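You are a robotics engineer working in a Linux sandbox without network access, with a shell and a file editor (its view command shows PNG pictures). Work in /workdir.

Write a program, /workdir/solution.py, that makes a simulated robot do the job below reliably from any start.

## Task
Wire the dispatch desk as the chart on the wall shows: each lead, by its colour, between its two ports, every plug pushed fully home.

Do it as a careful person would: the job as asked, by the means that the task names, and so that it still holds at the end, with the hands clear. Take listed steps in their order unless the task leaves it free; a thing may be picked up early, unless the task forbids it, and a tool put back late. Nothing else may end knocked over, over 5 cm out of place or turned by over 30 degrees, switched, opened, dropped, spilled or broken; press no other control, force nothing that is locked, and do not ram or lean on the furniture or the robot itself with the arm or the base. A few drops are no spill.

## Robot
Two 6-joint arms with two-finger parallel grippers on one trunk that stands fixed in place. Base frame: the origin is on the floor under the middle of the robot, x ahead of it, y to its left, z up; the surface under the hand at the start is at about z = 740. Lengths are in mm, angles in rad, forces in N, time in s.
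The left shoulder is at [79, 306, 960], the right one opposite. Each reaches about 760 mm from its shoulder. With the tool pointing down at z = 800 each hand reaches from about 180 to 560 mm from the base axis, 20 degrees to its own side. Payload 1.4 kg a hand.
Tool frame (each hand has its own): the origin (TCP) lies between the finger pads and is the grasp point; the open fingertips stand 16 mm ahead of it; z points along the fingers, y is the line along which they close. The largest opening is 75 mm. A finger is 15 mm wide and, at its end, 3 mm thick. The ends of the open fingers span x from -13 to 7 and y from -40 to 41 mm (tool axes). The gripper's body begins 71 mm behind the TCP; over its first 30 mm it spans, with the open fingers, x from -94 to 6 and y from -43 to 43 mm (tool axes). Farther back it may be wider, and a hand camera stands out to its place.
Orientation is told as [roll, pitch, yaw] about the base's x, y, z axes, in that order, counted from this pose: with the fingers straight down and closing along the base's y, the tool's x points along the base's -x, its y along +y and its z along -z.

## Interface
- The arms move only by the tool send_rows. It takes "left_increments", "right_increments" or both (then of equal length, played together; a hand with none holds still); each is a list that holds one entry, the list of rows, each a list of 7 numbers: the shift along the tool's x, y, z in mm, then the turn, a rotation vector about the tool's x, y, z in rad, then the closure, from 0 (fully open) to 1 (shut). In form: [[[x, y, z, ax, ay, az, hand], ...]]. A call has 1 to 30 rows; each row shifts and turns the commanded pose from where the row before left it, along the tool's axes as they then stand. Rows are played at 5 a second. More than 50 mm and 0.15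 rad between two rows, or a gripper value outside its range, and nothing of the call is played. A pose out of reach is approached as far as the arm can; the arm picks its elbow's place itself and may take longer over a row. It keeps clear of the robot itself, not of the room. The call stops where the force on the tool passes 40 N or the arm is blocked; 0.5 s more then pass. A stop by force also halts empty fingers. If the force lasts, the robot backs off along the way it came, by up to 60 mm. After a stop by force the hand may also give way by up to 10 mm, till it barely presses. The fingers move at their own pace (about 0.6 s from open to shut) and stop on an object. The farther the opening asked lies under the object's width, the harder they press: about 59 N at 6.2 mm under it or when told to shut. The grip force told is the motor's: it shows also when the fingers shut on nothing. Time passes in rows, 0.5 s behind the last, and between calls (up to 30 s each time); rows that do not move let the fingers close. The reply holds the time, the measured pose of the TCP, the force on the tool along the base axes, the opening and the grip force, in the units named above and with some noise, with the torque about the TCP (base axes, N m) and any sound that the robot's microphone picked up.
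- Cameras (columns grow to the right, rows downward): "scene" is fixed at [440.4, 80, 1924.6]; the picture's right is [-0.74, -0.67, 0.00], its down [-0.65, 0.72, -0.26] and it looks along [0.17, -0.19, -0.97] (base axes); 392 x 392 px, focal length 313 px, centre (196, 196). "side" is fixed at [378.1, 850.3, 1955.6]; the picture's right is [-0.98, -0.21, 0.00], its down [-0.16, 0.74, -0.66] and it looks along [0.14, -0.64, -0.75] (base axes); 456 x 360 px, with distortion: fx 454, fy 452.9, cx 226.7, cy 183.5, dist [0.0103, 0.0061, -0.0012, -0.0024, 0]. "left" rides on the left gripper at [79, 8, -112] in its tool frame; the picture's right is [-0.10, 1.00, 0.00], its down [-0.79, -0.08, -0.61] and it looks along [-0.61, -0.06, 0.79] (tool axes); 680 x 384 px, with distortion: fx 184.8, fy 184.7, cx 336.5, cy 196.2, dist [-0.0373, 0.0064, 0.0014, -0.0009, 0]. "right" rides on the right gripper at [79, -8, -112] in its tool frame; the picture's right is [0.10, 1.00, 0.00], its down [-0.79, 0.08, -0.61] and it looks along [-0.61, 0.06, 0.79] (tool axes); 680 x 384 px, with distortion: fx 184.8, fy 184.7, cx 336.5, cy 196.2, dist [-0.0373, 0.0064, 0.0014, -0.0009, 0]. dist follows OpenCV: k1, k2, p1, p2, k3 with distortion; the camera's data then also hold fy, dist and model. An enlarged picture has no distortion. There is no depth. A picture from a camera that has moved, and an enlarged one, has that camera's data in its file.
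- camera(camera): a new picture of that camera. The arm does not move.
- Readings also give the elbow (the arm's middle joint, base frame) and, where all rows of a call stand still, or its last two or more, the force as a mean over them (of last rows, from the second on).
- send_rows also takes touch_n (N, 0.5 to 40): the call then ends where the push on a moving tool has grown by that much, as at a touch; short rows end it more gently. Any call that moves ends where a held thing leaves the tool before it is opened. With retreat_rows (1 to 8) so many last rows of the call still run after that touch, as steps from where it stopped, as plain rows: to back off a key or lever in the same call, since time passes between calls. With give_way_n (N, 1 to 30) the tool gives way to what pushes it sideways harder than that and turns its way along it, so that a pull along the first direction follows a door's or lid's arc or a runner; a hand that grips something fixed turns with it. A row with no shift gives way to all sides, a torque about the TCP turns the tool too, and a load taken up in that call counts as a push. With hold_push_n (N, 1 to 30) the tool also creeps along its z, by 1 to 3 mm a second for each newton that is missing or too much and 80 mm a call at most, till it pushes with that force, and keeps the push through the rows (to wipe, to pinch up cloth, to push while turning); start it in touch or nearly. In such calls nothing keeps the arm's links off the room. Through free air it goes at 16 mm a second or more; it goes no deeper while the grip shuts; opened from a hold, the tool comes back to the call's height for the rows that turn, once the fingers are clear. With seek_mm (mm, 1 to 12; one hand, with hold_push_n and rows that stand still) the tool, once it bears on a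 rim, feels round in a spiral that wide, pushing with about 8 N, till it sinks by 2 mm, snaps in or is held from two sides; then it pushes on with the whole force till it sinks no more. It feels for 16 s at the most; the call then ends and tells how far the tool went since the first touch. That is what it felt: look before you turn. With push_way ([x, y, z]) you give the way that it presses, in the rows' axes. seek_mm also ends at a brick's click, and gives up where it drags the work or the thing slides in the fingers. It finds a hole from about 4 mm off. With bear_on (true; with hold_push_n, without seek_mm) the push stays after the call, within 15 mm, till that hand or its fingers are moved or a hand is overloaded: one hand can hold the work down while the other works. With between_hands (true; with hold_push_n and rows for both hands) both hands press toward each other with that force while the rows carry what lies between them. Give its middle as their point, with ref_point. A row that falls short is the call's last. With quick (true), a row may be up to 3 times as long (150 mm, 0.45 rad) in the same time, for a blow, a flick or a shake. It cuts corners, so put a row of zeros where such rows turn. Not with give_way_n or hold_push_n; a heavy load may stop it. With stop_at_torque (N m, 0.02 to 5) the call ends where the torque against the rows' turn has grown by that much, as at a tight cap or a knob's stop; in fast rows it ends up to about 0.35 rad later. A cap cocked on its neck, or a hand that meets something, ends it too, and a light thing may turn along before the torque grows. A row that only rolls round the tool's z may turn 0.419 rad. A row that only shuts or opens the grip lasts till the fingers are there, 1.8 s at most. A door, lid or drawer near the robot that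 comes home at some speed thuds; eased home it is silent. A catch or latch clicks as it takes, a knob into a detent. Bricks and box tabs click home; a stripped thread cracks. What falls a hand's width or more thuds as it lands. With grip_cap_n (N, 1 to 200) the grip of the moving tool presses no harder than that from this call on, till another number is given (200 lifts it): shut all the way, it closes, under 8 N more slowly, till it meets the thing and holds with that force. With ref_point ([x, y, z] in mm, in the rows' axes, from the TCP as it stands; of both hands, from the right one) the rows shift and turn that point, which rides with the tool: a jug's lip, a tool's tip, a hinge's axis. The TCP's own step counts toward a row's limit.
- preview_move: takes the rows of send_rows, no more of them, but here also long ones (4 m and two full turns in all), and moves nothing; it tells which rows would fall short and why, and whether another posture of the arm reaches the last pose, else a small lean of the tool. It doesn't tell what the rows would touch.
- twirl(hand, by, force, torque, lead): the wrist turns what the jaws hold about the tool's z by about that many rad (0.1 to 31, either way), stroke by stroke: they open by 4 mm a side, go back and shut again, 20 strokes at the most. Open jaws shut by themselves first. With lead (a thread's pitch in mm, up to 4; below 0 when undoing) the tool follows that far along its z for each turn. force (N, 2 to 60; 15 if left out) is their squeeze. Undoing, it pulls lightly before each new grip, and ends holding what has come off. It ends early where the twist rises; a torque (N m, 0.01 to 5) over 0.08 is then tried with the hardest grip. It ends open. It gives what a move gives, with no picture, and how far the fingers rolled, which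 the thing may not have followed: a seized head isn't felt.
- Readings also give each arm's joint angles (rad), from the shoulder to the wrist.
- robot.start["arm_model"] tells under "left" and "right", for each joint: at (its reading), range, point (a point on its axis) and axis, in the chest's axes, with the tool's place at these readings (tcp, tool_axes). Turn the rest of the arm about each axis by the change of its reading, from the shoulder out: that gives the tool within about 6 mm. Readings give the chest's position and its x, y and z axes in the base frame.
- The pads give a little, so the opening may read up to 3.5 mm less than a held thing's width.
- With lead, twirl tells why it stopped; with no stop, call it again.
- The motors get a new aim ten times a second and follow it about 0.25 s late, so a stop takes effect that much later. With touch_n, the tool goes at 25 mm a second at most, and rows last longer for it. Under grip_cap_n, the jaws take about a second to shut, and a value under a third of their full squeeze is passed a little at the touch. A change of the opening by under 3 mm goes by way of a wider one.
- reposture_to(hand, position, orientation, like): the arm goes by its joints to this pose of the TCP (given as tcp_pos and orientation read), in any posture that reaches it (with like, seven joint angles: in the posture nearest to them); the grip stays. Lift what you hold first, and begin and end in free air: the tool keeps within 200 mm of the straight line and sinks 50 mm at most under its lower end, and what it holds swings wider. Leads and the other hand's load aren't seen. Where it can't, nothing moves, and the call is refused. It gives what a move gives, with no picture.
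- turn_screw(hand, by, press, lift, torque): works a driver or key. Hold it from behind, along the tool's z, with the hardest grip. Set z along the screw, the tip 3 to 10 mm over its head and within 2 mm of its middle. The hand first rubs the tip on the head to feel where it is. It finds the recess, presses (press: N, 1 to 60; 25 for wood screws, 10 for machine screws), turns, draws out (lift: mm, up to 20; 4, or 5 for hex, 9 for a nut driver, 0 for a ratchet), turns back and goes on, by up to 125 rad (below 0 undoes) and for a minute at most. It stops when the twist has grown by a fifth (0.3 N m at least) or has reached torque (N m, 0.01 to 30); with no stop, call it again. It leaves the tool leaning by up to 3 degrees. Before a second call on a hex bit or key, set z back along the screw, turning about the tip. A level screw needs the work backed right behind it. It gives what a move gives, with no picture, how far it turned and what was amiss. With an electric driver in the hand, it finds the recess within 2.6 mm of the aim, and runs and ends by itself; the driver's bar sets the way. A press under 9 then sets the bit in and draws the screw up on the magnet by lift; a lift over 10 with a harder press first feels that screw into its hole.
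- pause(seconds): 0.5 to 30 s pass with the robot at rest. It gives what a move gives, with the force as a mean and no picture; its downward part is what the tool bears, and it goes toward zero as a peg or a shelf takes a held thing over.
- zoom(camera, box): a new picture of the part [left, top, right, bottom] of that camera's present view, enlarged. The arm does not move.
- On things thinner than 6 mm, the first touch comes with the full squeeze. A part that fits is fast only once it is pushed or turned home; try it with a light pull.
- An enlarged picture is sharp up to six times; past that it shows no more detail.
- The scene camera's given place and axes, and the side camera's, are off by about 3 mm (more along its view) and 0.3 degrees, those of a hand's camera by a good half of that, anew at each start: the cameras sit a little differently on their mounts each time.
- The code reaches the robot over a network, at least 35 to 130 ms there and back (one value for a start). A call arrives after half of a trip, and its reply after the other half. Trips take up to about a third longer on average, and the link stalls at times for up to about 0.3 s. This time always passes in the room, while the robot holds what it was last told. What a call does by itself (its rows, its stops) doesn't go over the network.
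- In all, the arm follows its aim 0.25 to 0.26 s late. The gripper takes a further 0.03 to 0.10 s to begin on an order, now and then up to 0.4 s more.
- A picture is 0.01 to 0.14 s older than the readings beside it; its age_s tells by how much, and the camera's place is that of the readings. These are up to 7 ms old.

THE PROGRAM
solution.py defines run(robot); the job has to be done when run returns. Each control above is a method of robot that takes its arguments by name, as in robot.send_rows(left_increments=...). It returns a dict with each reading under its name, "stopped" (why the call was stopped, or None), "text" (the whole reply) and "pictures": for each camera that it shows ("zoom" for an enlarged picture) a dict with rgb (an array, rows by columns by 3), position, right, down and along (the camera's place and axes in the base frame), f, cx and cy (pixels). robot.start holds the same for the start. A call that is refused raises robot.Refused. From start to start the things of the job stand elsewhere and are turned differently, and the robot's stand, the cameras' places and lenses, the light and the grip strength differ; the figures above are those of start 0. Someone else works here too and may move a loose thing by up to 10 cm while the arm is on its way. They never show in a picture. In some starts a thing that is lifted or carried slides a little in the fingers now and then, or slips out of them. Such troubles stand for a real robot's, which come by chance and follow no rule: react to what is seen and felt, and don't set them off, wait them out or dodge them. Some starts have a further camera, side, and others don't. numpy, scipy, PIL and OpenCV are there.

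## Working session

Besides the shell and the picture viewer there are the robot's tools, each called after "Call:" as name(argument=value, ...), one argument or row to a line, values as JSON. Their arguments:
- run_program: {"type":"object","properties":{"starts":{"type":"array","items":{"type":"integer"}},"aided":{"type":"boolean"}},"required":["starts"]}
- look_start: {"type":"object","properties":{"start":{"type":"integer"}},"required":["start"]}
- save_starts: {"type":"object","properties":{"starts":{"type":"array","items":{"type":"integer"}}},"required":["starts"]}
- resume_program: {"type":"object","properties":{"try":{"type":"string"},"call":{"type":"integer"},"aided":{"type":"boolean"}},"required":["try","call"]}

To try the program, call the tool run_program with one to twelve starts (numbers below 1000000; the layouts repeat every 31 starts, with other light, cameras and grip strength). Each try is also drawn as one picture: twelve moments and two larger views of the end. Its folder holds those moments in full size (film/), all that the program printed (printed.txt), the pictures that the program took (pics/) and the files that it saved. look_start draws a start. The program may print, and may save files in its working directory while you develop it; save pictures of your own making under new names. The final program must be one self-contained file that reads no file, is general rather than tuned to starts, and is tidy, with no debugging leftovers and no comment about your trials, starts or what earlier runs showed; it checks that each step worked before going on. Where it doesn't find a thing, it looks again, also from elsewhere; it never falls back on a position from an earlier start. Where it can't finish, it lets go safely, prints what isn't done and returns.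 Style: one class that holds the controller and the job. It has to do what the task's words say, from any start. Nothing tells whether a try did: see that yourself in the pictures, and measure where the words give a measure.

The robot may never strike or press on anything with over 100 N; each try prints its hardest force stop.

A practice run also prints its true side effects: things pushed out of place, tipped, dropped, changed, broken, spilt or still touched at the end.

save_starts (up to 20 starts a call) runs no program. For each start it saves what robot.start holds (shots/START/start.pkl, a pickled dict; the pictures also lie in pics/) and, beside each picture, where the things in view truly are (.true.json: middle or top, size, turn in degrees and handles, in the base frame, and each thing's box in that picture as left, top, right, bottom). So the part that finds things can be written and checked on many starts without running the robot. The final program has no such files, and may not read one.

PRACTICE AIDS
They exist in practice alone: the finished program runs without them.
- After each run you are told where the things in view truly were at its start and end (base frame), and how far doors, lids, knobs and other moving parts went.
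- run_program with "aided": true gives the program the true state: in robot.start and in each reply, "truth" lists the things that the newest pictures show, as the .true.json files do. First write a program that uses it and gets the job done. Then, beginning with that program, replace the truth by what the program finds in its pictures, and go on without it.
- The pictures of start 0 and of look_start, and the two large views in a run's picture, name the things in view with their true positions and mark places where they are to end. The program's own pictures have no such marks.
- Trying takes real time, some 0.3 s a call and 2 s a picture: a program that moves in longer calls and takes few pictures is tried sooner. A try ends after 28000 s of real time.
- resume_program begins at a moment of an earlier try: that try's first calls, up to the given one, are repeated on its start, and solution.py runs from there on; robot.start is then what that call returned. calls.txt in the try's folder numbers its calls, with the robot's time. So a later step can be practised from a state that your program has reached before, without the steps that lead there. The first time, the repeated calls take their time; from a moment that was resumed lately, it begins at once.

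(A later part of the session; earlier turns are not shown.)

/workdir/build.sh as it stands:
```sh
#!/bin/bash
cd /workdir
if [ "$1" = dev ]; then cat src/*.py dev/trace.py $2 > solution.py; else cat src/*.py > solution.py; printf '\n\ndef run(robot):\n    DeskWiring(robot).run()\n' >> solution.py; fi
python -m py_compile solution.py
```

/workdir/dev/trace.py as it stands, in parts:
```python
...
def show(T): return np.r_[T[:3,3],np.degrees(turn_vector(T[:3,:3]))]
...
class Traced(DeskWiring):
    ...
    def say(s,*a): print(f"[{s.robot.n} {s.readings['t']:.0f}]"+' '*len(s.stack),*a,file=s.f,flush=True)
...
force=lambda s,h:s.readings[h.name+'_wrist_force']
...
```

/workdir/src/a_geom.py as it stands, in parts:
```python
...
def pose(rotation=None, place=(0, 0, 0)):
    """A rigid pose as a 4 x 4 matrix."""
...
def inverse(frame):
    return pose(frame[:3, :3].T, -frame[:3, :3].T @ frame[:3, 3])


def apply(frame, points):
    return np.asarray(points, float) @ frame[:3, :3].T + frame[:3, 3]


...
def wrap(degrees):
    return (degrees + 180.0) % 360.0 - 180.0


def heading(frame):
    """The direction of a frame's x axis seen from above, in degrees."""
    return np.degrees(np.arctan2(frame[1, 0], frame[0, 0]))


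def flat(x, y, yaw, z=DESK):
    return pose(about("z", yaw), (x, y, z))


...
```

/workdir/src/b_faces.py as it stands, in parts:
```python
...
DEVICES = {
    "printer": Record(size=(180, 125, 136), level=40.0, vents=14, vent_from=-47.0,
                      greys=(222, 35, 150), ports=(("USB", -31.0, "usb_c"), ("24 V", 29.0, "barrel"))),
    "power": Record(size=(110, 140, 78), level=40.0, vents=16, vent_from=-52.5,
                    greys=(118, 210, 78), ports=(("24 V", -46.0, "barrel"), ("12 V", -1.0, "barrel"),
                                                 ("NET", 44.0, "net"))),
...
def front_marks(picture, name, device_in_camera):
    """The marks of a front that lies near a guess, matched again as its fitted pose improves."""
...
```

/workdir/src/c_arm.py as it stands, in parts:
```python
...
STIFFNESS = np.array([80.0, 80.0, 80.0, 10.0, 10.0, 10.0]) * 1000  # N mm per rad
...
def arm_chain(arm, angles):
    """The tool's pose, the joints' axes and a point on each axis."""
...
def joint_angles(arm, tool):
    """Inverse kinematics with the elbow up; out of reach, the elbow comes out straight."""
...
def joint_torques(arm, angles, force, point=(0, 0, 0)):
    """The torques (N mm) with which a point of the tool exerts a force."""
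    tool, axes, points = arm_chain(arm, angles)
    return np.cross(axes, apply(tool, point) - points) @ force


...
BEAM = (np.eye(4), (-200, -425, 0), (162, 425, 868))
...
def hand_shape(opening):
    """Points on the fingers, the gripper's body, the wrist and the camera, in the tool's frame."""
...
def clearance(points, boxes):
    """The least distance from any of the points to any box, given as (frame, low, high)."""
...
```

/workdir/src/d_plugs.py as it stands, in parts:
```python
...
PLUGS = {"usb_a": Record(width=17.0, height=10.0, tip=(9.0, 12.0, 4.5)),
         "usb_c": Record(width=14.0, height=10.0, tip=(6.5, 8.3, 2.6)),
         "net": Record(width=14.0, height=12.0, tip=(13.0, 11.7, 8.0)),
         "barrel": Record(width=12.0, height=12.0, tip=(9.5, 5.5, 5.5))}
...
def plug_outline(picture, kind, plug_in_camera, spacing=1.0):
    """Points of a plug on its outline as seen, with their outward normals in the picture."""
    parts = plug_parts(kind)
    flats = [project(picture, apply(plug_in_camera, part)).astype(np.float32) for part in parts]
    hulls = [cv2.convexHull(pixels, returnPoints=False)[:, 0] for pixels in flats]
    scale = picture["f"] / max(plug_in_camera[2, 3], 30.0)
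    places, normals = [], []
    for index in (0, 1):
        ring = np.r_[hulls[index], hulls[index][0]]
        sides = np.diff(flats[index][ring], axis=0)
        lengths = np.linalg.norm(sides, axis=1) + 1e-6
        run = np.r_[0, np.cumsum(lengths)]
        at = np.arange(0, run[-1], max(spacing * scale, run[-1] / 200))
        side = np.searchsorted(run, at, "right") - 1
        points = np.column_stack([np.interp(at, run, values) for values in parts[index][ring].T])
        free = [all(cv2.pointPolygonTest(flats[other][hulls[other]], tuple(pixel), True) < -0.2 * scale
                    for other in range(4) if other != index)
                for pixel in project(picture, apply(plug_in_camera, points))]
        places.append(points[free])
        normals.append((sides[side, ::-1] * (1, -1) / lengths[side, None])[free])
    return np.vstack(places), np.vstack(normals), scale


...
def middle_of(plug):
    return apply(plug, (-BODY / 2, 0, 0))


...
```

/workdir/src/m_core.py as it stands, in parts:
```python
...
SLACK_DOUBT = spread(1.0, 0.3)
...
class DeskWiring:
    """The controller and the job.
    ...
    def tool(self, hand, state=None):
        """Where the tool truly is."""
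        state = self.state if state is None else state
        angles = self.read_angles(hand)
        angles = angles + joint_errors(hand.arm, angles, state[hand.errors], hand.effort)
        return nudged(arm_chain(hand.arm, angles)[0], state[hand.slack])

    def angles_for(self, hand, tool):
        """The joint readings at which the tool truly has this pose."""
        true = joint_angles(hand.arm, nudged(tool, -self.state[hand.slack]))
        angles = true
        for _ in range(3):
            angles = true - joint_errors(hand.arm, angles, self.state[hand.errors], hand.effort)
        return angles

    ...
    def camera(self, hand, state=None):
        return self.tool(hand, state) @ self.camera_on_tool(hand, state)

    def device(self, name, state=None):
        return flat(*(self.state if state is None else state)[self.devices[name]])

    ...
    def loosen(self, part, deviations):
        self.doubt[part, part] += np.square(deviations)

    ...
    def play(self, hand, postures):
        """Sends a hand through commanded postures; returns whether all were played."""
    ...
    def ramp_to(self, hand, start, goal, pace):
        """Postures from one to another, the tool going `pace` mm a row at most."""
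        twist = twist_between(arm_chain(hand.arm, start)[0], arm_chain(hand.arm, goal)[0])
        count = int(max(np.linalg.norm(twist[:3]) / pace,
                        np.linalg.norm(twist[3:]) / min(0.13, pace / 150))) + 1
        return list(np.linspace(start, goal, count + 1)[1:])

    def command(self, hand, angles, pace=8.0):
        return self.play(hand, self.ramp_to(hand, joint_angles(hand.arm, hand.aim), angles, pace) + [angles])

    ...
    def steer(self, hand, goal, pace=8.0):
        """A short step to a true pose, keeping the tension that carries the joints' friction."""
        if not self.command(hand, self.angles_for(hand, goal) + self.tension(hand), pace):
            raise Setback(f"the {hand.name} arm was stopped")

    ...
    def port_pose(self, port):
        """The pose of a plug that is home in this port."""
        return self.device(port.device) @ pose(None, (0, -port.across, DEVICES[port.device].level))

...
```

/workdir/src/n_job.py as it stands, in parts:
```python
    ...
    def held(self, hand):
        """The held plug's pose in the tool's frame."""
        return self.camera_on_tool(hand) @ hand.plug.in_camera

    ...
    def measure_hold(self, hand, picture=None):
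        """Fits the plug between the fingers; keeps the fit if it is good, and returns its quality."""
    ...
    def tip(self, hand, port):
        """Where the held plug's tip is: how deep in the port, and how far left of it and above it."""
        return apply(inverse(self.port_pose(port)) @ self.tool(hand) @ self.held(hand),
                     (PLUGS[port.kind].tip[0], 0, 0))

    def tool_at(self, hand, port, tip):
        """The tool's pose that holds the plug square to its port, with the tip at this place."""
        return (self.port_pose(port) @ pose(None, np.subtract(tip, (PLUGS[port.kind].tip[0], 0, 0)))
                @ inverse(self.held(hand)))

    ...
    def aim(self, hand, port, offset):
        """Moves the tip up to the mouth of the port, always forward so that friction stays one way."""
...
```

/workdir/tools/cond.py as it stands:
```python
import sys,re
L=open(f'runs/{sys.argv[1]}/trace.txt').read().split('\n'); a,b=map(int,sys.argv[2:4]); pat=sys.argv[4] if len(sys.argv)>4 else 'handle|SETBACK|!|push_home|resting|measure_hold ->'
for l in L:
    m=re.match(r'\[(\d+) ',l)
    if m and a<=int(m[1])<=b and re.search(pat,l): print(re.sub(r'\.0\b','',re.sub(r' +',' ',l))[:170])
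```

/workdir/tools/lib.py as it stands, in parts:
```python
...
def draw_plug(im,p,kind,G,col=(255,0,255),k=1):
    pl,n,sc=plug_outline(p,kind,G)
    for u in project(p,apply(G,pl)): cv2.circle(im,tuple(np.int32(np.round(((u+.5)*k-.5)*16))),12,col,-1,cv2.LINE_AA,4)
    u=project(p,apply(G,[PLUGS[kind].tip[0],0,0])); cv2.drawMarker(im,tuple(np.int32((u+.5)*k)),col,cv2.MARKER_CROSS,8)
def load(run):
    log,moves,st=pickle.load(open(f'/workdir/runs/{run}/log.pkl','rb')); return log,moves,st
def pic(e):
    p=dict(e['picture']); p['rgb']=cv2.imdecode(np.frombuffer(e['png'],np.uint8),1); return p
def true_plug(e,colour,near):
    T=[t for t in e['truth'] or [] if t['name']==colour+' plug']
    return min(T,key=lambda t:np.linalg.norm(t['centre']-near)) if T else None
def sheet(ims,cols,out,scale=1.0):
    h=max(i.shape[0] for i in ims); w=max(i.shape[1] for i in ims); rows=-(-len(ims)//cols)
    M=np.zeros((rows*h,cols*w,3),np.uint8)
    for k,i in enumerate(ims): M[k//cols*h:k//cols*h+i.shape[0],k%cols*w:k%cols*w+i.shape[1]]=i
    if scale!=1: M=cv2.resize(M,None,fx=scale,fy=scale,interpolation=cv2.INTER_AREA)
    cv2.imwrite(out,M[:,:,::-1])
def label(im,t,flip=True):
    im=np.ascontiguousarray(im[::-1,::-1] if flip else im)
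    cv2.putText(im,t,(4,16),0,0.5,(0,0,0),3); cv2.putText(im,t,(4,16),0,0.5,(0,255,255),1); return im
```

View /workdir/view/a.png

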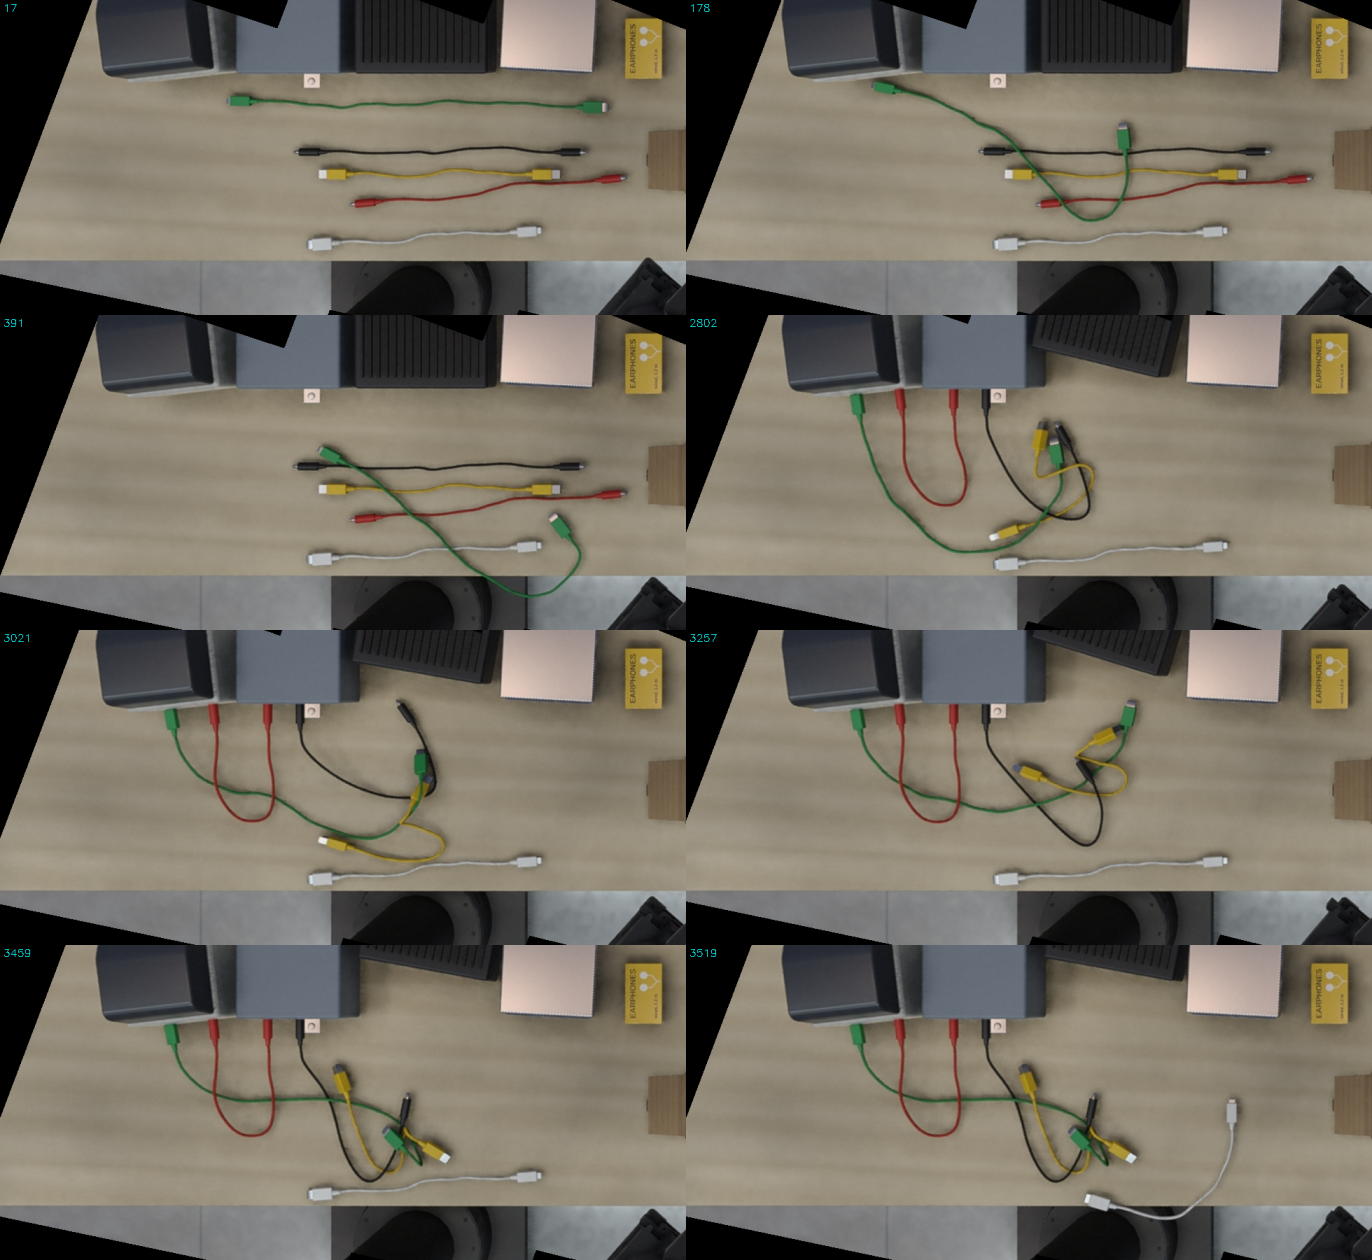

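```bash
cd /workdir && cat > dev/exp5.py <<'E'

def restore(robot,run,n):
    log,moves,st=pickle.load(open(f'/workdir/runs/{run}/log.pkl','rb'))
    now=robot.start
    class R:
        start=st; Refused=robot.Refused
        def __getattr__(s,k): return getattr(robot,k)
    J=Traced(R()); J.readings=now; J.robot.truth=now.get('truth')
    e=[e for e in log if e['n']<n][-1]; nxt=[e for e in log if e['n']>n][0]
    m=[m for m in moves if m[0]==n][0]; h={h.name:h for h in J.hands}[m[1]]
    J.state=nxt['state']; J.doubt=J.doubt*1e-4; J.known=set(DEVICES); J.loosen(h.slack,SLACK_DOUBT)
    h.aim=arm_chain(h.arm,m[3])[0]; h.opening=0.; h.plug=Record(**e['plug'])
    port=[p for p in J.ports if (p.device,p.label)==(e['port']['device'],e['port']['label'])][0]
    return J,h,port
def push(J,h,port,F,at=0.):
    goal=J.tool_at(h,port,J.tip(h,port)); q=J.angles_for(h,goal)
    q=q+joint_torques(h.arm,joint_angles(h.arm,goal),J.port_pose(port)[:3,:3]@F,apply(J.held(h),(at,0,0)))/STIFFNESS
    J.heard=''; J.play(h,J.ramp_to(h,joint_angles(h.arm,h.aim),q,45.))
    J.say('push',np.array(F),J.tip(h,port),show(inverse(J.port_pose(port))@J.tool(h)@J.held(h))[3:],force(J,h),J.true_plug(h))
    return 'snap' in J.heard
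def run(robot):
    J,h,port=restore(robot,'011_start3',41)
    dev=lambda:np.array([t['centre'] for t in J.robot.truth if 'computer' in t['name']][0])
    for ratio in (0.5,1.0,0.0):
        J.say('RATIO',ratio); d0=dev()
        for F in np.arange(3,25,1.5):
            if push(J,h,port,(F,0,-ratio*max(F-4,0)),6) or np.abs(dev()-d0).max()>2: break
        push(J,h,port,(0,0,0)); push(J,h,port,(0,0,0))
        for F in np.arange(2,17,2):
            push(J,h,port,(-F,0,0))
            if J.tip(h,port)[0]<0: break
        else: push(J,h,port,(0,0,0)); break
        J.command(h,J.angles_for(h,J.tool_at(h,port,(-28,0,3))),15); J.loosen(J.devices[port.device],(2,2,1))
        J.measure_hold(h); J.aim(h,port,(0,0))
        for d in (0,1.5,3): J.steer(h,J.tool_at(h,port,(d,0,0)))
E
./build.sh dev dev/exp5.py
```

```text
(no output)
```

Call:
resume_program(
  try="011_start3",
  call=41,
  aided=true,
)

```text
start 3: the program ran to its end; ended at 172 s after 93 calls; force stops 0; side effects: green lead b is still touched; picture: runs/012_start3/film.png
truly, at the start (base frame, mm): white lead middle [285.0, -188.0, 743.0]; white plug middle [276.0, -43.0, 745.0], turned 4.0 degrees; white plug middle [294.0, -333.0, 745.0], turned -176.0 degrees; red lead middle [351.0, -279.0, 743.0]; red plug middle [335.0, -104.0, 746.0], turned 6.0 degrees; red plug middle [369.0, -454.0, 746.0], turned -174.0 degrees; yellow lead middle [376.0, -210.0, 743.0]; yellow plug middle [376.0, -63.0, 746.0], turned 0.0 degrees; yellow plug middle [376.0, -357.0, 746.0], turned 180.0 degrees; black lead middle [408.0, -210.0, 743.0]; black plug middle [407.0, -24.0, 746.0], turned 0.0 degrees; black plug middle [407.0, -396.0, 746.0], turned 180.0 degrees; green lead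 middle [475.0, -176.0, 742.0]; green plug middle [479.0, 73.0, 745.0], turned -1.0 degrees; green plug middle [471.0, -427.0, 745.0], turned 179.0 degrees; thermal printer middle [605.0, 136.0, 808.0], turned -83.0 degrees
truly, at the end (base frame, mm): white lead middle [285.0, -188.0, 743.0]; white plug middle [276.0, -43.0, 745.0], turned 4.0 degrees; white plug middle [294.0, -333.0, 745.0], turned -176.0 degrees; red lead middle [351.0, -279.0, 743.0]; red plug middle [334.0, -104.0, 746.0], turned 6.0 degrees; red plug middle [368.0, -454.0, 746.0], turned -174.0 degrees; yellow lead middle [376.0, -210.0, 743.0]; yellow plug middle [376.0, -62.0, 746.0], turned 0.0 degrees; yellow plug middle [376.0, -358.0, 746.0], turned -180.0 degrees; black lead middle [408.0, -210.0, 743.0]; black plug middle [408.0, -24.0, 746.0], turned 0.0 degrees; black plug middle [408.0, -396.0, 746.0], turned 180.0 degrees; green lead middle [422.0, -83.0, 749.0]; green plug middle [498.0, 132.0, 745.0], turned -12.0 degrees; green plug middle [498.0, -221.0, 781.0], turned -88.0 degrees; small computer middle [595.0, -200.0, 776.0], turned -90.0 degrees
truly, parts that move: brown order box left inner wall turns from 90 (shut) to 0 (open) degrees: -0 at the start, -0 to -0 on the way, -0 at the end; brown order box left front ear turns from 90 (shut) to 0 (open) degrees: -0 at the start, -0 to -0 on the way, -0 at the end
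```

```bash
cd /workdir; ls runs | tail -2; python tools/cond.py $(ls runs | tail -1) 0 999 . | sed 's/computer//'
```

```text
011_start3
012_start3
[0 88] RATIO 0.5
[1 89] push [ 3. 0. -0.] [ 3.76 -0.35 0.56] [-0.15 -0.21 -0.02] [-3.8, -1.1, -0.8] TRUE [498, -221, 780] yaw 0 tilt 91  [595, -200] 0
[2 90] push [ 4.5 0. -0.25] [ 4.61 -0.53 0.76] [-0.1 -0.44 0.01] [-6.9, -0.7, -0.8] TRUE [498, -221, 780] yaw 0 tilt 91  [595, -200] 0
[3 91] push [ 6. 0. -1.] [ 4.86 -0.97 1.01] [ 0.07 -0.32 0.05] [-5.8, -0.1, -2.9] TRUE [499, -222, 780] yaw 0 tilt 91  [595, -200] 0
[4 91] push [ 7.5 0. -1.75] [ 6.1 -1.21 0.8 ] [ 0.16 -0.49 0.12] [-5.5, -0.2, -0.5] TRUE [499, -222, 780] yaw 1 tilt 91  [595, -200] 0
[5 92] push [ 9. 0. -2.5] [ 6.88 -1.19 0.99] [ 0.29 -0.48 0.12] [-10.7, -1.1, 1.4] TRUE [500, -222, 780] yaw 1 tilt 91  [595, -200] 0
[6 93] push [10.5 0. -3.25] [ 8.11 -1.66 1.12] [ 0.21 -0.6 0.05] [-11.1, 0.5, 0.7] TRUE [501, -222, 780] yaw 1 tilt 91  [595, -200] 0
[7 94] push [12. 0. -4.] [ 8.78 -1.64 1.25] [ 0.2 -0.48 0.1 ] [-12.4, -1.3, 1.9] TRUE [501, -222, 780] yaw 1 tilt 91  [595, -200] 0
[8 94] ! ['heard: snap']
[8 94] push [13.5 0. -4.75] [12.88 -1.83 1.43] [ 0.3 -0.98 -0.05] [-12.6, 0.3, 0.8] TRUE [505, -222, 780] yaw 1 tilt 91  [595, -200] 0
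[9 96] push [0 0 0] [10.39 0.21 -0.65] [0.43 0.33 0.38] [-3.8, -0.5, 1.5] TRUE [505, -222, 780] yaw 1 tilt 91  [595, -200] 0
[10 96] push [0 0 0] [10.22 0.8 -0.51] [0.35 0.21 0.42] [-0.6, -0.5, 1.2] TRUE [505, -222, 780] yaw 1 tilt 91  [595, -200] 0
[11 97] push [-2 0 0] [ 9.63 0.32 -0.99] [0.35 0.21 0.25] [-1.3, 0.4, 2.7] TRUE [505, -222, 780] yaw 0 tilt 91  [595, -200] 0
[12 98] push [-4 0 0] [ 8.99 2.5 -1.09] [0.17 0.37 0.56] [5.3, 0.8, -0.1] TRUE [505, -222, 780] yaw 0 tilt 91  [595, -200] 0
[13 99] push [-6 0 0] [ 8.28 3.06 -1.63] [0.2 0.49 0.49] [6.8, 0.4, -0.4] TRUE [505, -222, 780] yaw 0 tilt 91  [595, -200] 0
[14 100] push [-8 0 0] [ 6.34 3.43 -3.15] [0.15 0.83 0.45] [6.8, 0.5, 4.1] TRUE [505, -222, 780] yaw 0 tilt 91  [595, -200] 0
[15 100] push [-10 0 0] [ 5.86 3.51 -3.41] [-0.36 0.46 0.3 ] [8.2, 0.8, 3] TRUE [505, -221, 780] yaw 0 tilt 91  [595, -200] 0
[16 102] ! ['stopped in row 1 (right hand): the arm was blocked; the commanded pose is now the measured one']
[16 102] push [-12 0 0] [ 8.24 1.89 -0.14] [-0.45 -0.46 0.14] [0.8, -1.6, -1.3] TRUE [504, -222, 780] yaw 0 tilt 91  [595, -200] 0
[17 103] ! ['heard: pop']
[17 103] push [-14 0 0] [-62.13 -5.13 -38.47] [-1.79 13.92 1.86] [1.4, -1.2, 6.1] TRUE [435, -230, 748] yaw 2 tilt 79  [595, -200] 0
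[18 105] measure_hold [ 21.67 0.28 -12.88 0.94 0.02 -0.31]
[19 105] measure_hold -> 0.98 [ 19.5 0.29 -11.7 1.01 -0.97 -0.19] 
[22 107] look_at_port -> [-8.58 -0.17 0.37] [ 512.37 -188.58 2.3 ] TRUE [489, -222, 779] yaw 0 tilt 92  [595, -200] 0 
[28 113] aim -> (0, 0) [-2.08 0.11 0.05] [-0.2, -0.2, 0.3] 
[31 116] RATIO 1
[32 117] push [ 3. 0. -0.] [1.3 1.67 0.42] [-0.01 0.08 0.12] [-5.7, -1, 2.1] TRUE [499, -222, 779] yaw 1 tilt 91  [595, -200] 0
[33 118] push [ 4.5 0. -0.5] [1.69 1.83 1.49] [-0.01 0.08 0.07] [-1.2, -2, -2.6] TRUE [499, -222, 780] yaw 1 tilt 91  [595, -200] 0
[34 119] push [ 6. 0. -2.] [1.87 0.5 0.97] [ 0.03 0.14 -0.24] [-5, -0.7, -0.1] TRUE [499, -222, 780] yaw 1 tilt 91  [595, -200] 0
[35 119] push [ 7.5 0. -3.5] [ 2.48 -0.58 0.48] [-0.1 0.08 -0.34] [-5.6, 0.3, 4.1] TRUE [499, -222, 780] yaw 1 tilt 91  [595, -200] 0
[36 120] push [ 9. 0. -5.] [ 3.4 -0.42 0.98] [ 0.09 -0.14 -0.26] [-7.8, 0.1, 1.6] TRUE [500, -222, 779] yaw 1 tilt 91  [595, -200] 0
[37 121] push [10.5 0. -6.5] [ 4.12 -0.47 0.47] [-0. -0.14 -0.27] [-8.3, 0.7, 5.2] TRUE [501, -222, 779] yaw 1 tilt 91  [595, -200] 0
[38 122] push [12. 0. -8.] [ 6.39 -0.57 0.56] [ 0.23 -0.58 -0.26] [-8.9, -0.5, 3.7] TRUE [503, -222, 779] yaw 1 tilt 92  [595, -200] 0
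[39 122] ! ['heard: snap']
[39 122] push [13.5 0. -9.5] [ 9.05 -0.64 0.27] [ 0.32 -0.46 -0.3 ] [-14, -1.5, 6.7] TRUE [505, -222, 779] yaw 1 tilt 92  [595, -200] 0
[40 123] push [0 0 0] [7.25 1.11 0.71] [ 0.53 -0.01 0.28] [2.4, 0, -0.9] TRUE [505, -222, 780] yaw 2 tilt 91  [595, -200] 0
[41 124] push [0 0 0] [ 7.14 1.02 -0.13] [0.53 0.1 0.28] [0.6, 0, 2.4] TRUE [505, -222, 780] yaw 2 tilt 91  [595, -200] 0
[42 125] push [-2 0 0] [ 6.51 1.79 -0.37] [0.39 0.38 0.29] [0.3, -0.3, 2] TRUE [505, -222, 780] yaw 1 tilt 91  [595, -200] 0
[43 126] push [-4 0 0] [ 5.69 3.52 -0.82] [0.52 0.56 0.51] [5.6, -0.4, 0.3] TRUE [505, -222, 780] yaw 1 tilt 91  [595, -200] 0
[44 126] push [-6 0 0] [ 4.26 3.99 -1.96] [0.29 0.89 0.5 ] [7.7, -0.5, 0.3] TRUE [505, -222, 780] yaw 1 tilt 91  [595, -200] 0
[45 127] push [-8 0 0] [ 2.98 4.4 -2.28] [-0.1 0.65 0.07] [9.2, -0.6, 0.3] TRUE [505, -222, 779] yaw 1 tilt 92  [595, -200] 0
[46 128] push [-10 0 0] [ 1.39 4.5 -2.84] [-0.19 0.64 0.23] [9.2, -1.2, 4.7] TRUE [504, -222, 779] yaw 1 tilt 92  [595, -200] 0
[47 129] ! ['heard: pop', 'stopped in row 1 (right hand): the arm was blocked; the commanded pose is now the measured one']
[47 129] push [-12 0 0] [-0.89 2.68 0.25] [-0.59 -0.08 0.05] [-2.9, -1.5, 2.3] TRUE [497, -221, 779] yaw 1 tilt 91  [595, -200] 0
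[48 130] measure_hold [ 19.5 0.29 -11.7 1.01 -0.97 -0.19]
[49 130] measure_hold -> 0.92 [ 19.65 0.33 -11.76 0.73 -1. -0.1 ] 
[52 133] look_at_port -> [-8.73 -0.45 1.16] [ 512.32 -188.53 2.44] TRUE [489, -223, 780] yaw 1 tilt 92  [595, -200] 0 
[59 140] aim -> (0, 0) [-1.18 0.72 0.44] [-1.2, 0.2, -0.3] 
[62 143] RATIO 0
[63 144] push [ 3. 0. -0.] [ 1.36 -0.38 0.96] [0.19 0.23 0.11] [-4.7, -0.2, 0] TRUE [498, -223, 780] yaw 2 tilt 91  [595, -200] 0
[64 144] push [ 4.5 0. -0. ] [ 2.49 -0.66 1.11] [0.15 0.06 0.02] [-5.1, -0.9, -0.8] TRUE [499, -222, 780] yaw 1 tilt 91  [595, -200] 0
[65 145] push [ 6. 0. -0.] [ 4.31 -0.44 1.22] [ 0.2 -0.05 -0.05] [-7.7, -1, -0.2] TRUE [500, -222, 780] yaw 1 tilt 91  [595, -200] 0
[66 146] push [ 7.5 0. -0. ] [ 5.41 -0.04 1.33] [ 0.1 0.47 -0.13] [-13, -1.3, 2.5] TRUE [501, -222, 780] yaw 1 tilt 90  [595, -200] 0
[67 146] push [ 9. 0. -0.] [ 6.82 -0.64 2.21] [ 0.24 0.25 -0.13] [-10.4, -1.6, -0.9] TRUE [502, -222, 780] yaw 1 tilt 91  [595, -200] 0
[68 147] push [10.5 0. -0. ] [ 8.64 -0.83 2.37] [ 0.33 0.08 -0.06] [-9.4, -1.1, -3.6] TRUE [504, -222, 780] yaw 1 tilt 91  [595, -200] 0
[69 148] ! ['heard: snap']
[69 148] push [12. 0. -0.] [11.11 -1.04 2.36] [ 0.25 -0.25 -0.3 ] [-13.9, -1.8, 1.6] TRUE [505, -222, 780] yaw 1 tilt 91  [595, -200] 0
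[70 149] push [0 0 0] [7.51 1.67 0.06] [0.32 0.59 0.17] [-0.1, 0.4, 3.4] TRUE [505, -222, 780] yaw 1 tilt 91  [595, -200] 0
[71 150] push [0 0 0] [7.15 2.5 0.12] [0.33 0.48 0.23] [-0.1, -0.1, 2.6] TRUE [505, -222, 780] yaw 1 tilt 91  [595, -200] 0
[72 151] push [-2 0 0] [ 6.75 3.52 -0.2 ] [0.41 0.54 0.24] [0.7, -0.7, 1.6] TRUE [505, -222, 780] yaw 1 tilt 91  [595, -200] 0
[73 151] push [-4 0 0] [ 5.87 3.73 -0.86] [0.15 0.65 0.14] [3.8, -0.4, 1.8] TRUE [505, -222, 780] yaw 1 tilt 91  [595, -200] 0
[74 152] push [-6 0 0] [ 5.46 4.04 -1.4 ] [0.14 0.76 0.14] [5.7, -0.3, 2.6] TRUE [505, -222, 780] yaw 1 tilt 91  [595, -200] 0
[75 153] push [-8 0 0] [ 3.6 4.24 -2.54] [0.09 1.15 0.28] [6.5, 0.1, 4.3] TRUE [505, -222, 780] yaw 1 tilt 91  [595, -200] 0
[76 154] push [-10 0 0] [ 2.51 4.68 -3.19] [-0.18 1.25 0.23] [7.7, -0.9, 4] TRUE [505, -222, 780] yaw 1 tilt 91  [595, -200] 0
[77 155] ! ['stopped in row 1 (right hand): the arm was blocked; the commanded pose is now the measured one']
[77 155] push [-12 0 0] [5.08 2.56 0.54] [-0.67 0.21 -0.08] [0.6, -1.1, -0.3] TRUE [503, -222, 780] yaw 1 tilt 91  [595, -200] 0
[78 156] ! ['heard: pop']
[78 156] push [-14 0 0] [-61.8 -2.98 -35.69] [-1.78 13.54 1.26] [-3.3, -0.7, 1.6] TRUE [436, -231, 748] yaw 2 tilt 78  [595, -200] 0
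[79 159] measure_hold [ 19.65 0.33 -11.76 0.73 -1. -0.1 ]
[80 159] measure_hold -> 0.88 [ 18.89 0.42 -19.95 1.2 16.42 -0.09] 
[83 162] look_at_port -> [-13.02 -2.06 -1.42] [ 513.09 -187.09 2.34] TRUE [484, -224, 782] yaw 1 tilt 112  [595, -200] 0 
[90 169] aim -> (0, 0) [-1.89 0.54 -0.24] [-0.7, 0.4, 0.8] 
```

```bash
cd /workdir
python - <<'E'
import re
p='/workdir/src/d_plugs.py'; s=open(p).read()
s=s.replace("""    places, normals = [], []
    for index in (0, 1):""","""    hiding = (0, 1, 3) if inverse(plug_in_camera)[0, 3] < 0 else (0, 1, 2, 3)
    places, normals = [], []
    for index in (0, 1):""").replace("for other in range(4) if other != index)","for other in hiding if other != index)")
open(p,'w').write(s)
E
cat > tools/t24.py <<'E'
# held fit against truth, at the close look before the port
from lib import *
from multiprocessing import Pool
def job(a):
    e,st=a
    class R: start=st
    J=DeskWiring(R()); h={h.name:h for h in J.hands}[e['name']]; J.state=e['state']; J.readings=e['readings']; h.plug=Record(**e['plug']); J.desk_colours[e['name']]=e['desk']
    p=pic(e); port=Record(**e['port']); mk=front_marks(p,port.device,inverse(J.camera(h))@J.device(port.device))
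    if len(mk.places)<5: return None
    t=true_plug(e,port.colour,e['tool'][:3,3]); D={d['name'].split()[-1]:d for d in e['truth']}
    if port.device=='power': dev=flat(*e['power'],0)
    elif port.device in D: d=D[port.device]; dev=flat(*d['centre'][:2],d['yaw']+90)@pose(None,(-DEVICES[port.device].size[0]/2,0,0))
    else: return None
    if abs(wrap(t['yaw']+90-heading(dev)))>30: return None
    c=apply(inverse(dev),t['centre']); out=[]
    for k in range(2):
        q=J.measure_hold(h,p) if k else 0
        G=inverse(mk.pose)@h.plug.in_camera; est=apply(G,((PLUGS[port.kind].tip[0]-38)/2,0,0))
        out+=[*(est-c),np.degrees(np.arcsin(G[2,0]))-(t['tilt']-90),heading(G)-wrap(t['yaw']+90-heading(dev))]
    inn=apply(inverse(mk.pose)@h.plug.in_camera,(0,0,0))-apply(inverse(J.device(port.device))@J.camera(h)@h.plug.in_camera,(0,0,0))
    return (port.colour,port.device),e['run'],e['n'],np.array(out+[q]),inn
if __name__=='__main__':
    A=[]
    for s,pw in ((0,(520,25)),(1,(520,175)),(2,(470,75)),(3,(520,-25))):
        log,moves,st=load(f'011_start{s}'); L=[e for e in log if e['stack'][-2:]==['aim','look_at_port']]
        for e in L[::2] if s else L: e['power']=pw; e['run']=s; A.append((e,st))
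    R=[r for r in Pool(2).map(job,A) if r]; pickle.dump(R,open('/tmp/r.pkl','wb')); np.set_printoptions(precision=1)
    for k in sorted({r[0] for r in R}):
        X=np.array([r[3] for r in R if r[0]==k]); I=np.array([r[4] for r in R if r[0]==k])
        print(k,len(X),'old',np.median(X[:,:5],0),X[:,:5].std(0),'new',np.median(X[:,5:10],0),X[:,5:10].std(0),'q',np.percentile(X[:,10],[10,50]).round(2)*100,'inn',I.std(0))
E
time python tools/t24.py | sed 's/  */ /g;s/\[ /[/g'
```

```text
('black', 'computer') 13 old [4.3 2.2 -0.5 0.5 8.3] [0.7 0.5 0.4 1. 6.2] new [4.3 2.2 -0.5 0.5 8.3] [0.7 0.5 0.4 1. 6.2] q [28. 41.] inn [1.5 1.5 0.5]
('black', 'power') 24 old [4.5 0.7 -0.8 0.8 -0.8] [0.7 0.4 0.4 3.6 1.2] new [4.8 0.7 -0.9 0.9 -0.6] [0.7 0.4 0.7 4.4 1.2] q [83. 92.] inn [0.5 0.6 0.3]
('green', 'computer') 20 old [-0.9 2.3 1.2 -1.3 -1.4] [1.3 0.6 0.5 0.6 0.5] new [-1.6 2.3 1.4 -1.2 -1.4] [1.4 0.6 0.5 0.7 0.5] q [86. 99.] inn [1.1 1.2 0.3]
('green', 'printer') 16 old [2.4 1.8 -0.7 -0.3 1.2] [1.3 0.9 0.7 1. 1.6] new [2.6 1.8 -0.6 0.4 1.6] [1.2 0.8 0.5 0.8 1.7] q [82. 97.] inn [0.5 1.1 0.3]
('red', 'power') 1 old [3.5 0.5 -0.2 1.3 0.7] [0. 0. 0. 0. 0.] new [4.1 0.5 -0.4 1.6 -0.2] [0. 0. 0. 0. 0.] q [94. 94.] inn [0. 0. 0.]
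('red', 'printer') 1 old [-0.4 -0.3 0.5 0.3 -0.3] [0. 0. 0. 0. 0.] new [-0.6 -0.3 0.6 0. -0.2] [0. 0. 0. 0. 0.] q [100. 100.] inn [0. 0. 0.]
('yellow', 'computer') 6 old [0.3 -0.3 0.4 5.1 2.1] [3. 1. 0.8 6.4 0.9] new [-2.8 -0.2 1. 5.2 2.3] [3.9 0.7 1.5 6.5 0.9] q [87. 89.] inn [1.6 1.5 0.7]
('yellow', 'power') 2 old [-3.8 1.2 2.2 3.2 0. ] [1. 0.6 0. 1.3 0.1] new [-4.1 1.1 1.5 -0.6 -0.3] [0.6 0.4 0.3 0.1 0. ] q [93. 94.] inn [1.4 1.5 0.4]
real	0m15.435s
user	0m24.938s
sys	0m2.688s
```

```bash
cd /workdir && cat > tools/t25.py <<'E'
from lib import *
def setup(e,st):
    class R: start=st
    J=DeskWiring(R()); h={h.name:h for h in J.hands}.get(e['name']); J.state=e['state']; J.readings=e['readings']; J.known=set(DEVICES)
    if h and e['plug']: h.plug=Record(**e['plug'])
    if e['desk'] is not None: J.desk_colours[e['name']]=e['desk']
    for p,f in zip(J.ports,e['filled']): p.filled=f
    return J,h
if __name__=='__main__':
    ims=[];seen={}
    for s in (1,3):
        log,moves,st=load(f'011_start{s}')
        for e in log:
            if e['stack'][-1:]==['measure_hold']:
                k=(e['plug']['colour'],e['plug']['kind'],'first' if e['stack'][-2]=='handle' else e['port']['device'])
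                if k in seen or (k[2]!='first' and k[0]!='black'): continue
                seen[k]=1; J,h=setup(e,st); p=pic(e); q=J.measure_hold(h,p); im=p['rgb'].copy(); draw_plug(im,p,k[1],h.plug.in_camera)
                ims.append(label(im[40:340,190:490],f"{s} {e['n']} {k[0]} {k[2]} {q:.2f}"))
    sheet(ims,4,'view/a.png')
E
python tools/t25.py
```

```text
(no output)
```

View /workdir/view/a.png

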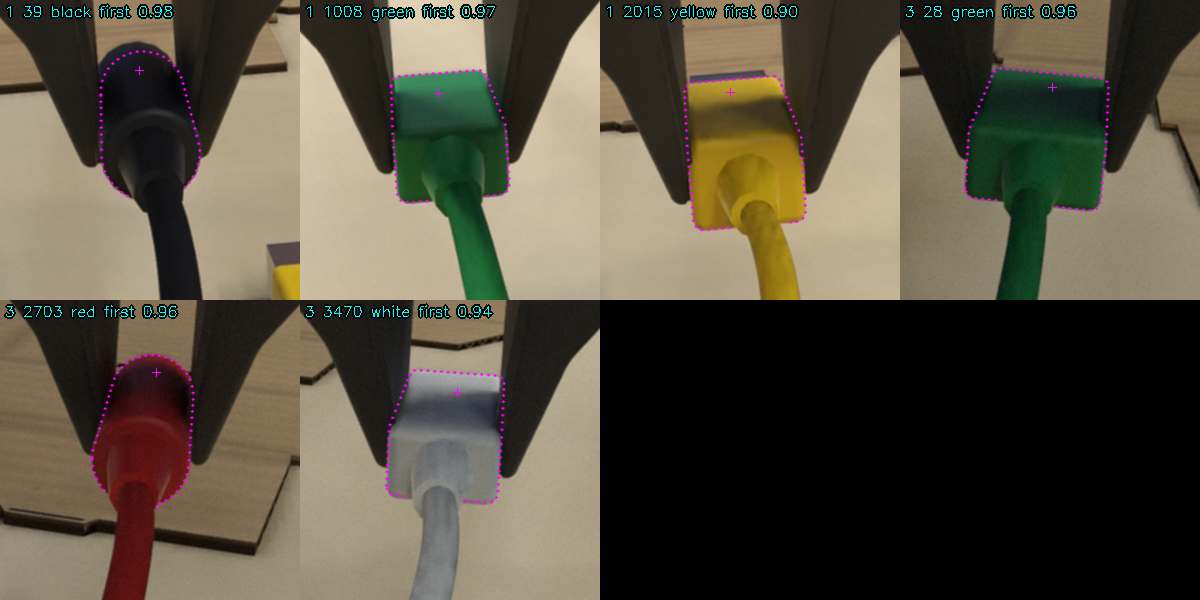

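```bash
cd /workdir && for ex in "balanced" "balanced ** 2"; do sed -i "s/shades=.*/shades=$ex)/" src/d_plugs.py; echo $ex; python tools/t24.py | sed 's/  */ /g;s/\[ /[/g;s/old.*new//;s/inn.*//' | grep -v "black', 'comp"; done
```

```text
balanced
('black', 'power') 24  [4.5 0.7 -0.8 0.9 -0.6] [0.8 0.4 0.5 3.6 1.4] q [84. 94.] 
('green', 'computer') 20  [-1.3 2.2 1.3 -1.2 -1.5] [1.3 0.6 0.4 0.7 0.5] q [83. 99.] 
('green', 'printer') 16  [2.1 1.8 -0.5 0.3 1.4] [1. 0.9 0.4 0.8 1.8] q [84. 96.] 
('red', 'power') 1  [2.1 0.5 0.3 1. -0. ] [0. 0. 0. 0. 0.] q [100. 100.] 
('red', 'printer') 1  [-0.3 -0.3 0.5 0.4 -0.3] [0. 0. 0. 0. 0.] q [100. 100.] 
('yellow', 'computer') 6  [-3.9 -0.1 0.9 0.7 2.2] [3.6 0.7 1.6 5.6 0.9] q [86. 87.] 
('yellow', 'power') 2  [-3.9 1.1 1.4 -0.6 -0.3] [0.5 0.4 0.3 0.1 0. ] q [93. 94.] 
balanced NOTES.md __pycache__ build.sh dev pics runs shots solution.py src start0 tools view 2
('black', 'power') 24  [3.9 0.7 -0.8 0.8 -0.8] [0.8 0.3 0.5 4.5 1.2] q [74. 94.] 
('green', 'computer') 20  [-0.8 2.3 1.1 -1.4 -1.5] [0.8 0.6 0.3 0.6 0.5] q [91. 100.] 
('green', 'printer') 16  [1.6 1.8 -0.5 -0.1 1.3] [1. 0.9 0.4 0.8 1.6] q [86. 94.] 
('red', 'power') 1  [0.4 0.3 0.9 0.5 -0.1] [0. 0. 0. 0. 0.] q [99. 99.] 
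('red', 'printer') 1  [1. -0.2 0.1 1.2 -0.3] [0. 0. 0. 0. 0.] q [100. 100.] 
('yellow', 'computer') 6  [-1.4 -0. 0.7 5.5 2.3] [6.1 0.8 1.4 7. 0.9] q [83. 88.] 
('yellow', 'power') 2  [-3. 1.2 1. -0.3 -0.3] [0.1 0.5 0. 0.2 0. ] q [95. 95.] 
```

```bash
cd /workdir && cat > tools/t26.py <<'E'
from t25 import *
ims=[]
for s in range(4):
    log,moves,st=load(f'011_start{s}')
    for e in log:
        if e['stack'][-1:]==['look_at_lying'] and e['port']['colour'] in('yellow','green','white'):
            t=true_plug(e,e['port']['colour'],middle_of(e['guess']))
            if t and t['foot_top_z'][1]-t['foot_top_z'][0]>t['size'][1]+1 and t['centre'][2]<770:
                ims.append(label(pic(e)['rgb'][50:330,200:480],f"{s} {e['n']} z{t['centre'][2]:.0f} {t['foot_top_z'][1]-t['foot_top_z'][0]:.0f} t{t['tilt']}"))
    if s==2:
        J,h=setup(log[0],st)
        for m in moves:
            if 670<=m[0]<=674:
                T=arm_chain(J.hands[0].arm,m[4])[0]; print(m[0],T[:3,3],clearance(apply(T,hand_shape(28)),[BEAM]),apply(T,(79,8,-112)))
sheet(ims[:15],5,'view/a.png')
E
python tools/t26.py; grep -h "survey" runs/011_start2/trace.txt | grep -o "cpu.*" | head -3
```

```text
670 [317.8 -36.7 825.3] 10.452066147748837 [186.82  -49.556 864.388]
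672 [317.1 -37.4 825.2] 9.715087308733018 [185.968 -50.46  863.707]
673 [317.1 -37.4 825.2] 9.715087308733018 [185.968 -50.46  863.707]
674 [317.1 -37.4 825.2] 9.715087308733018 [185.968 -50.46  863.707]
cpu 6.1
cpu 5.8
cpu 6.0
```

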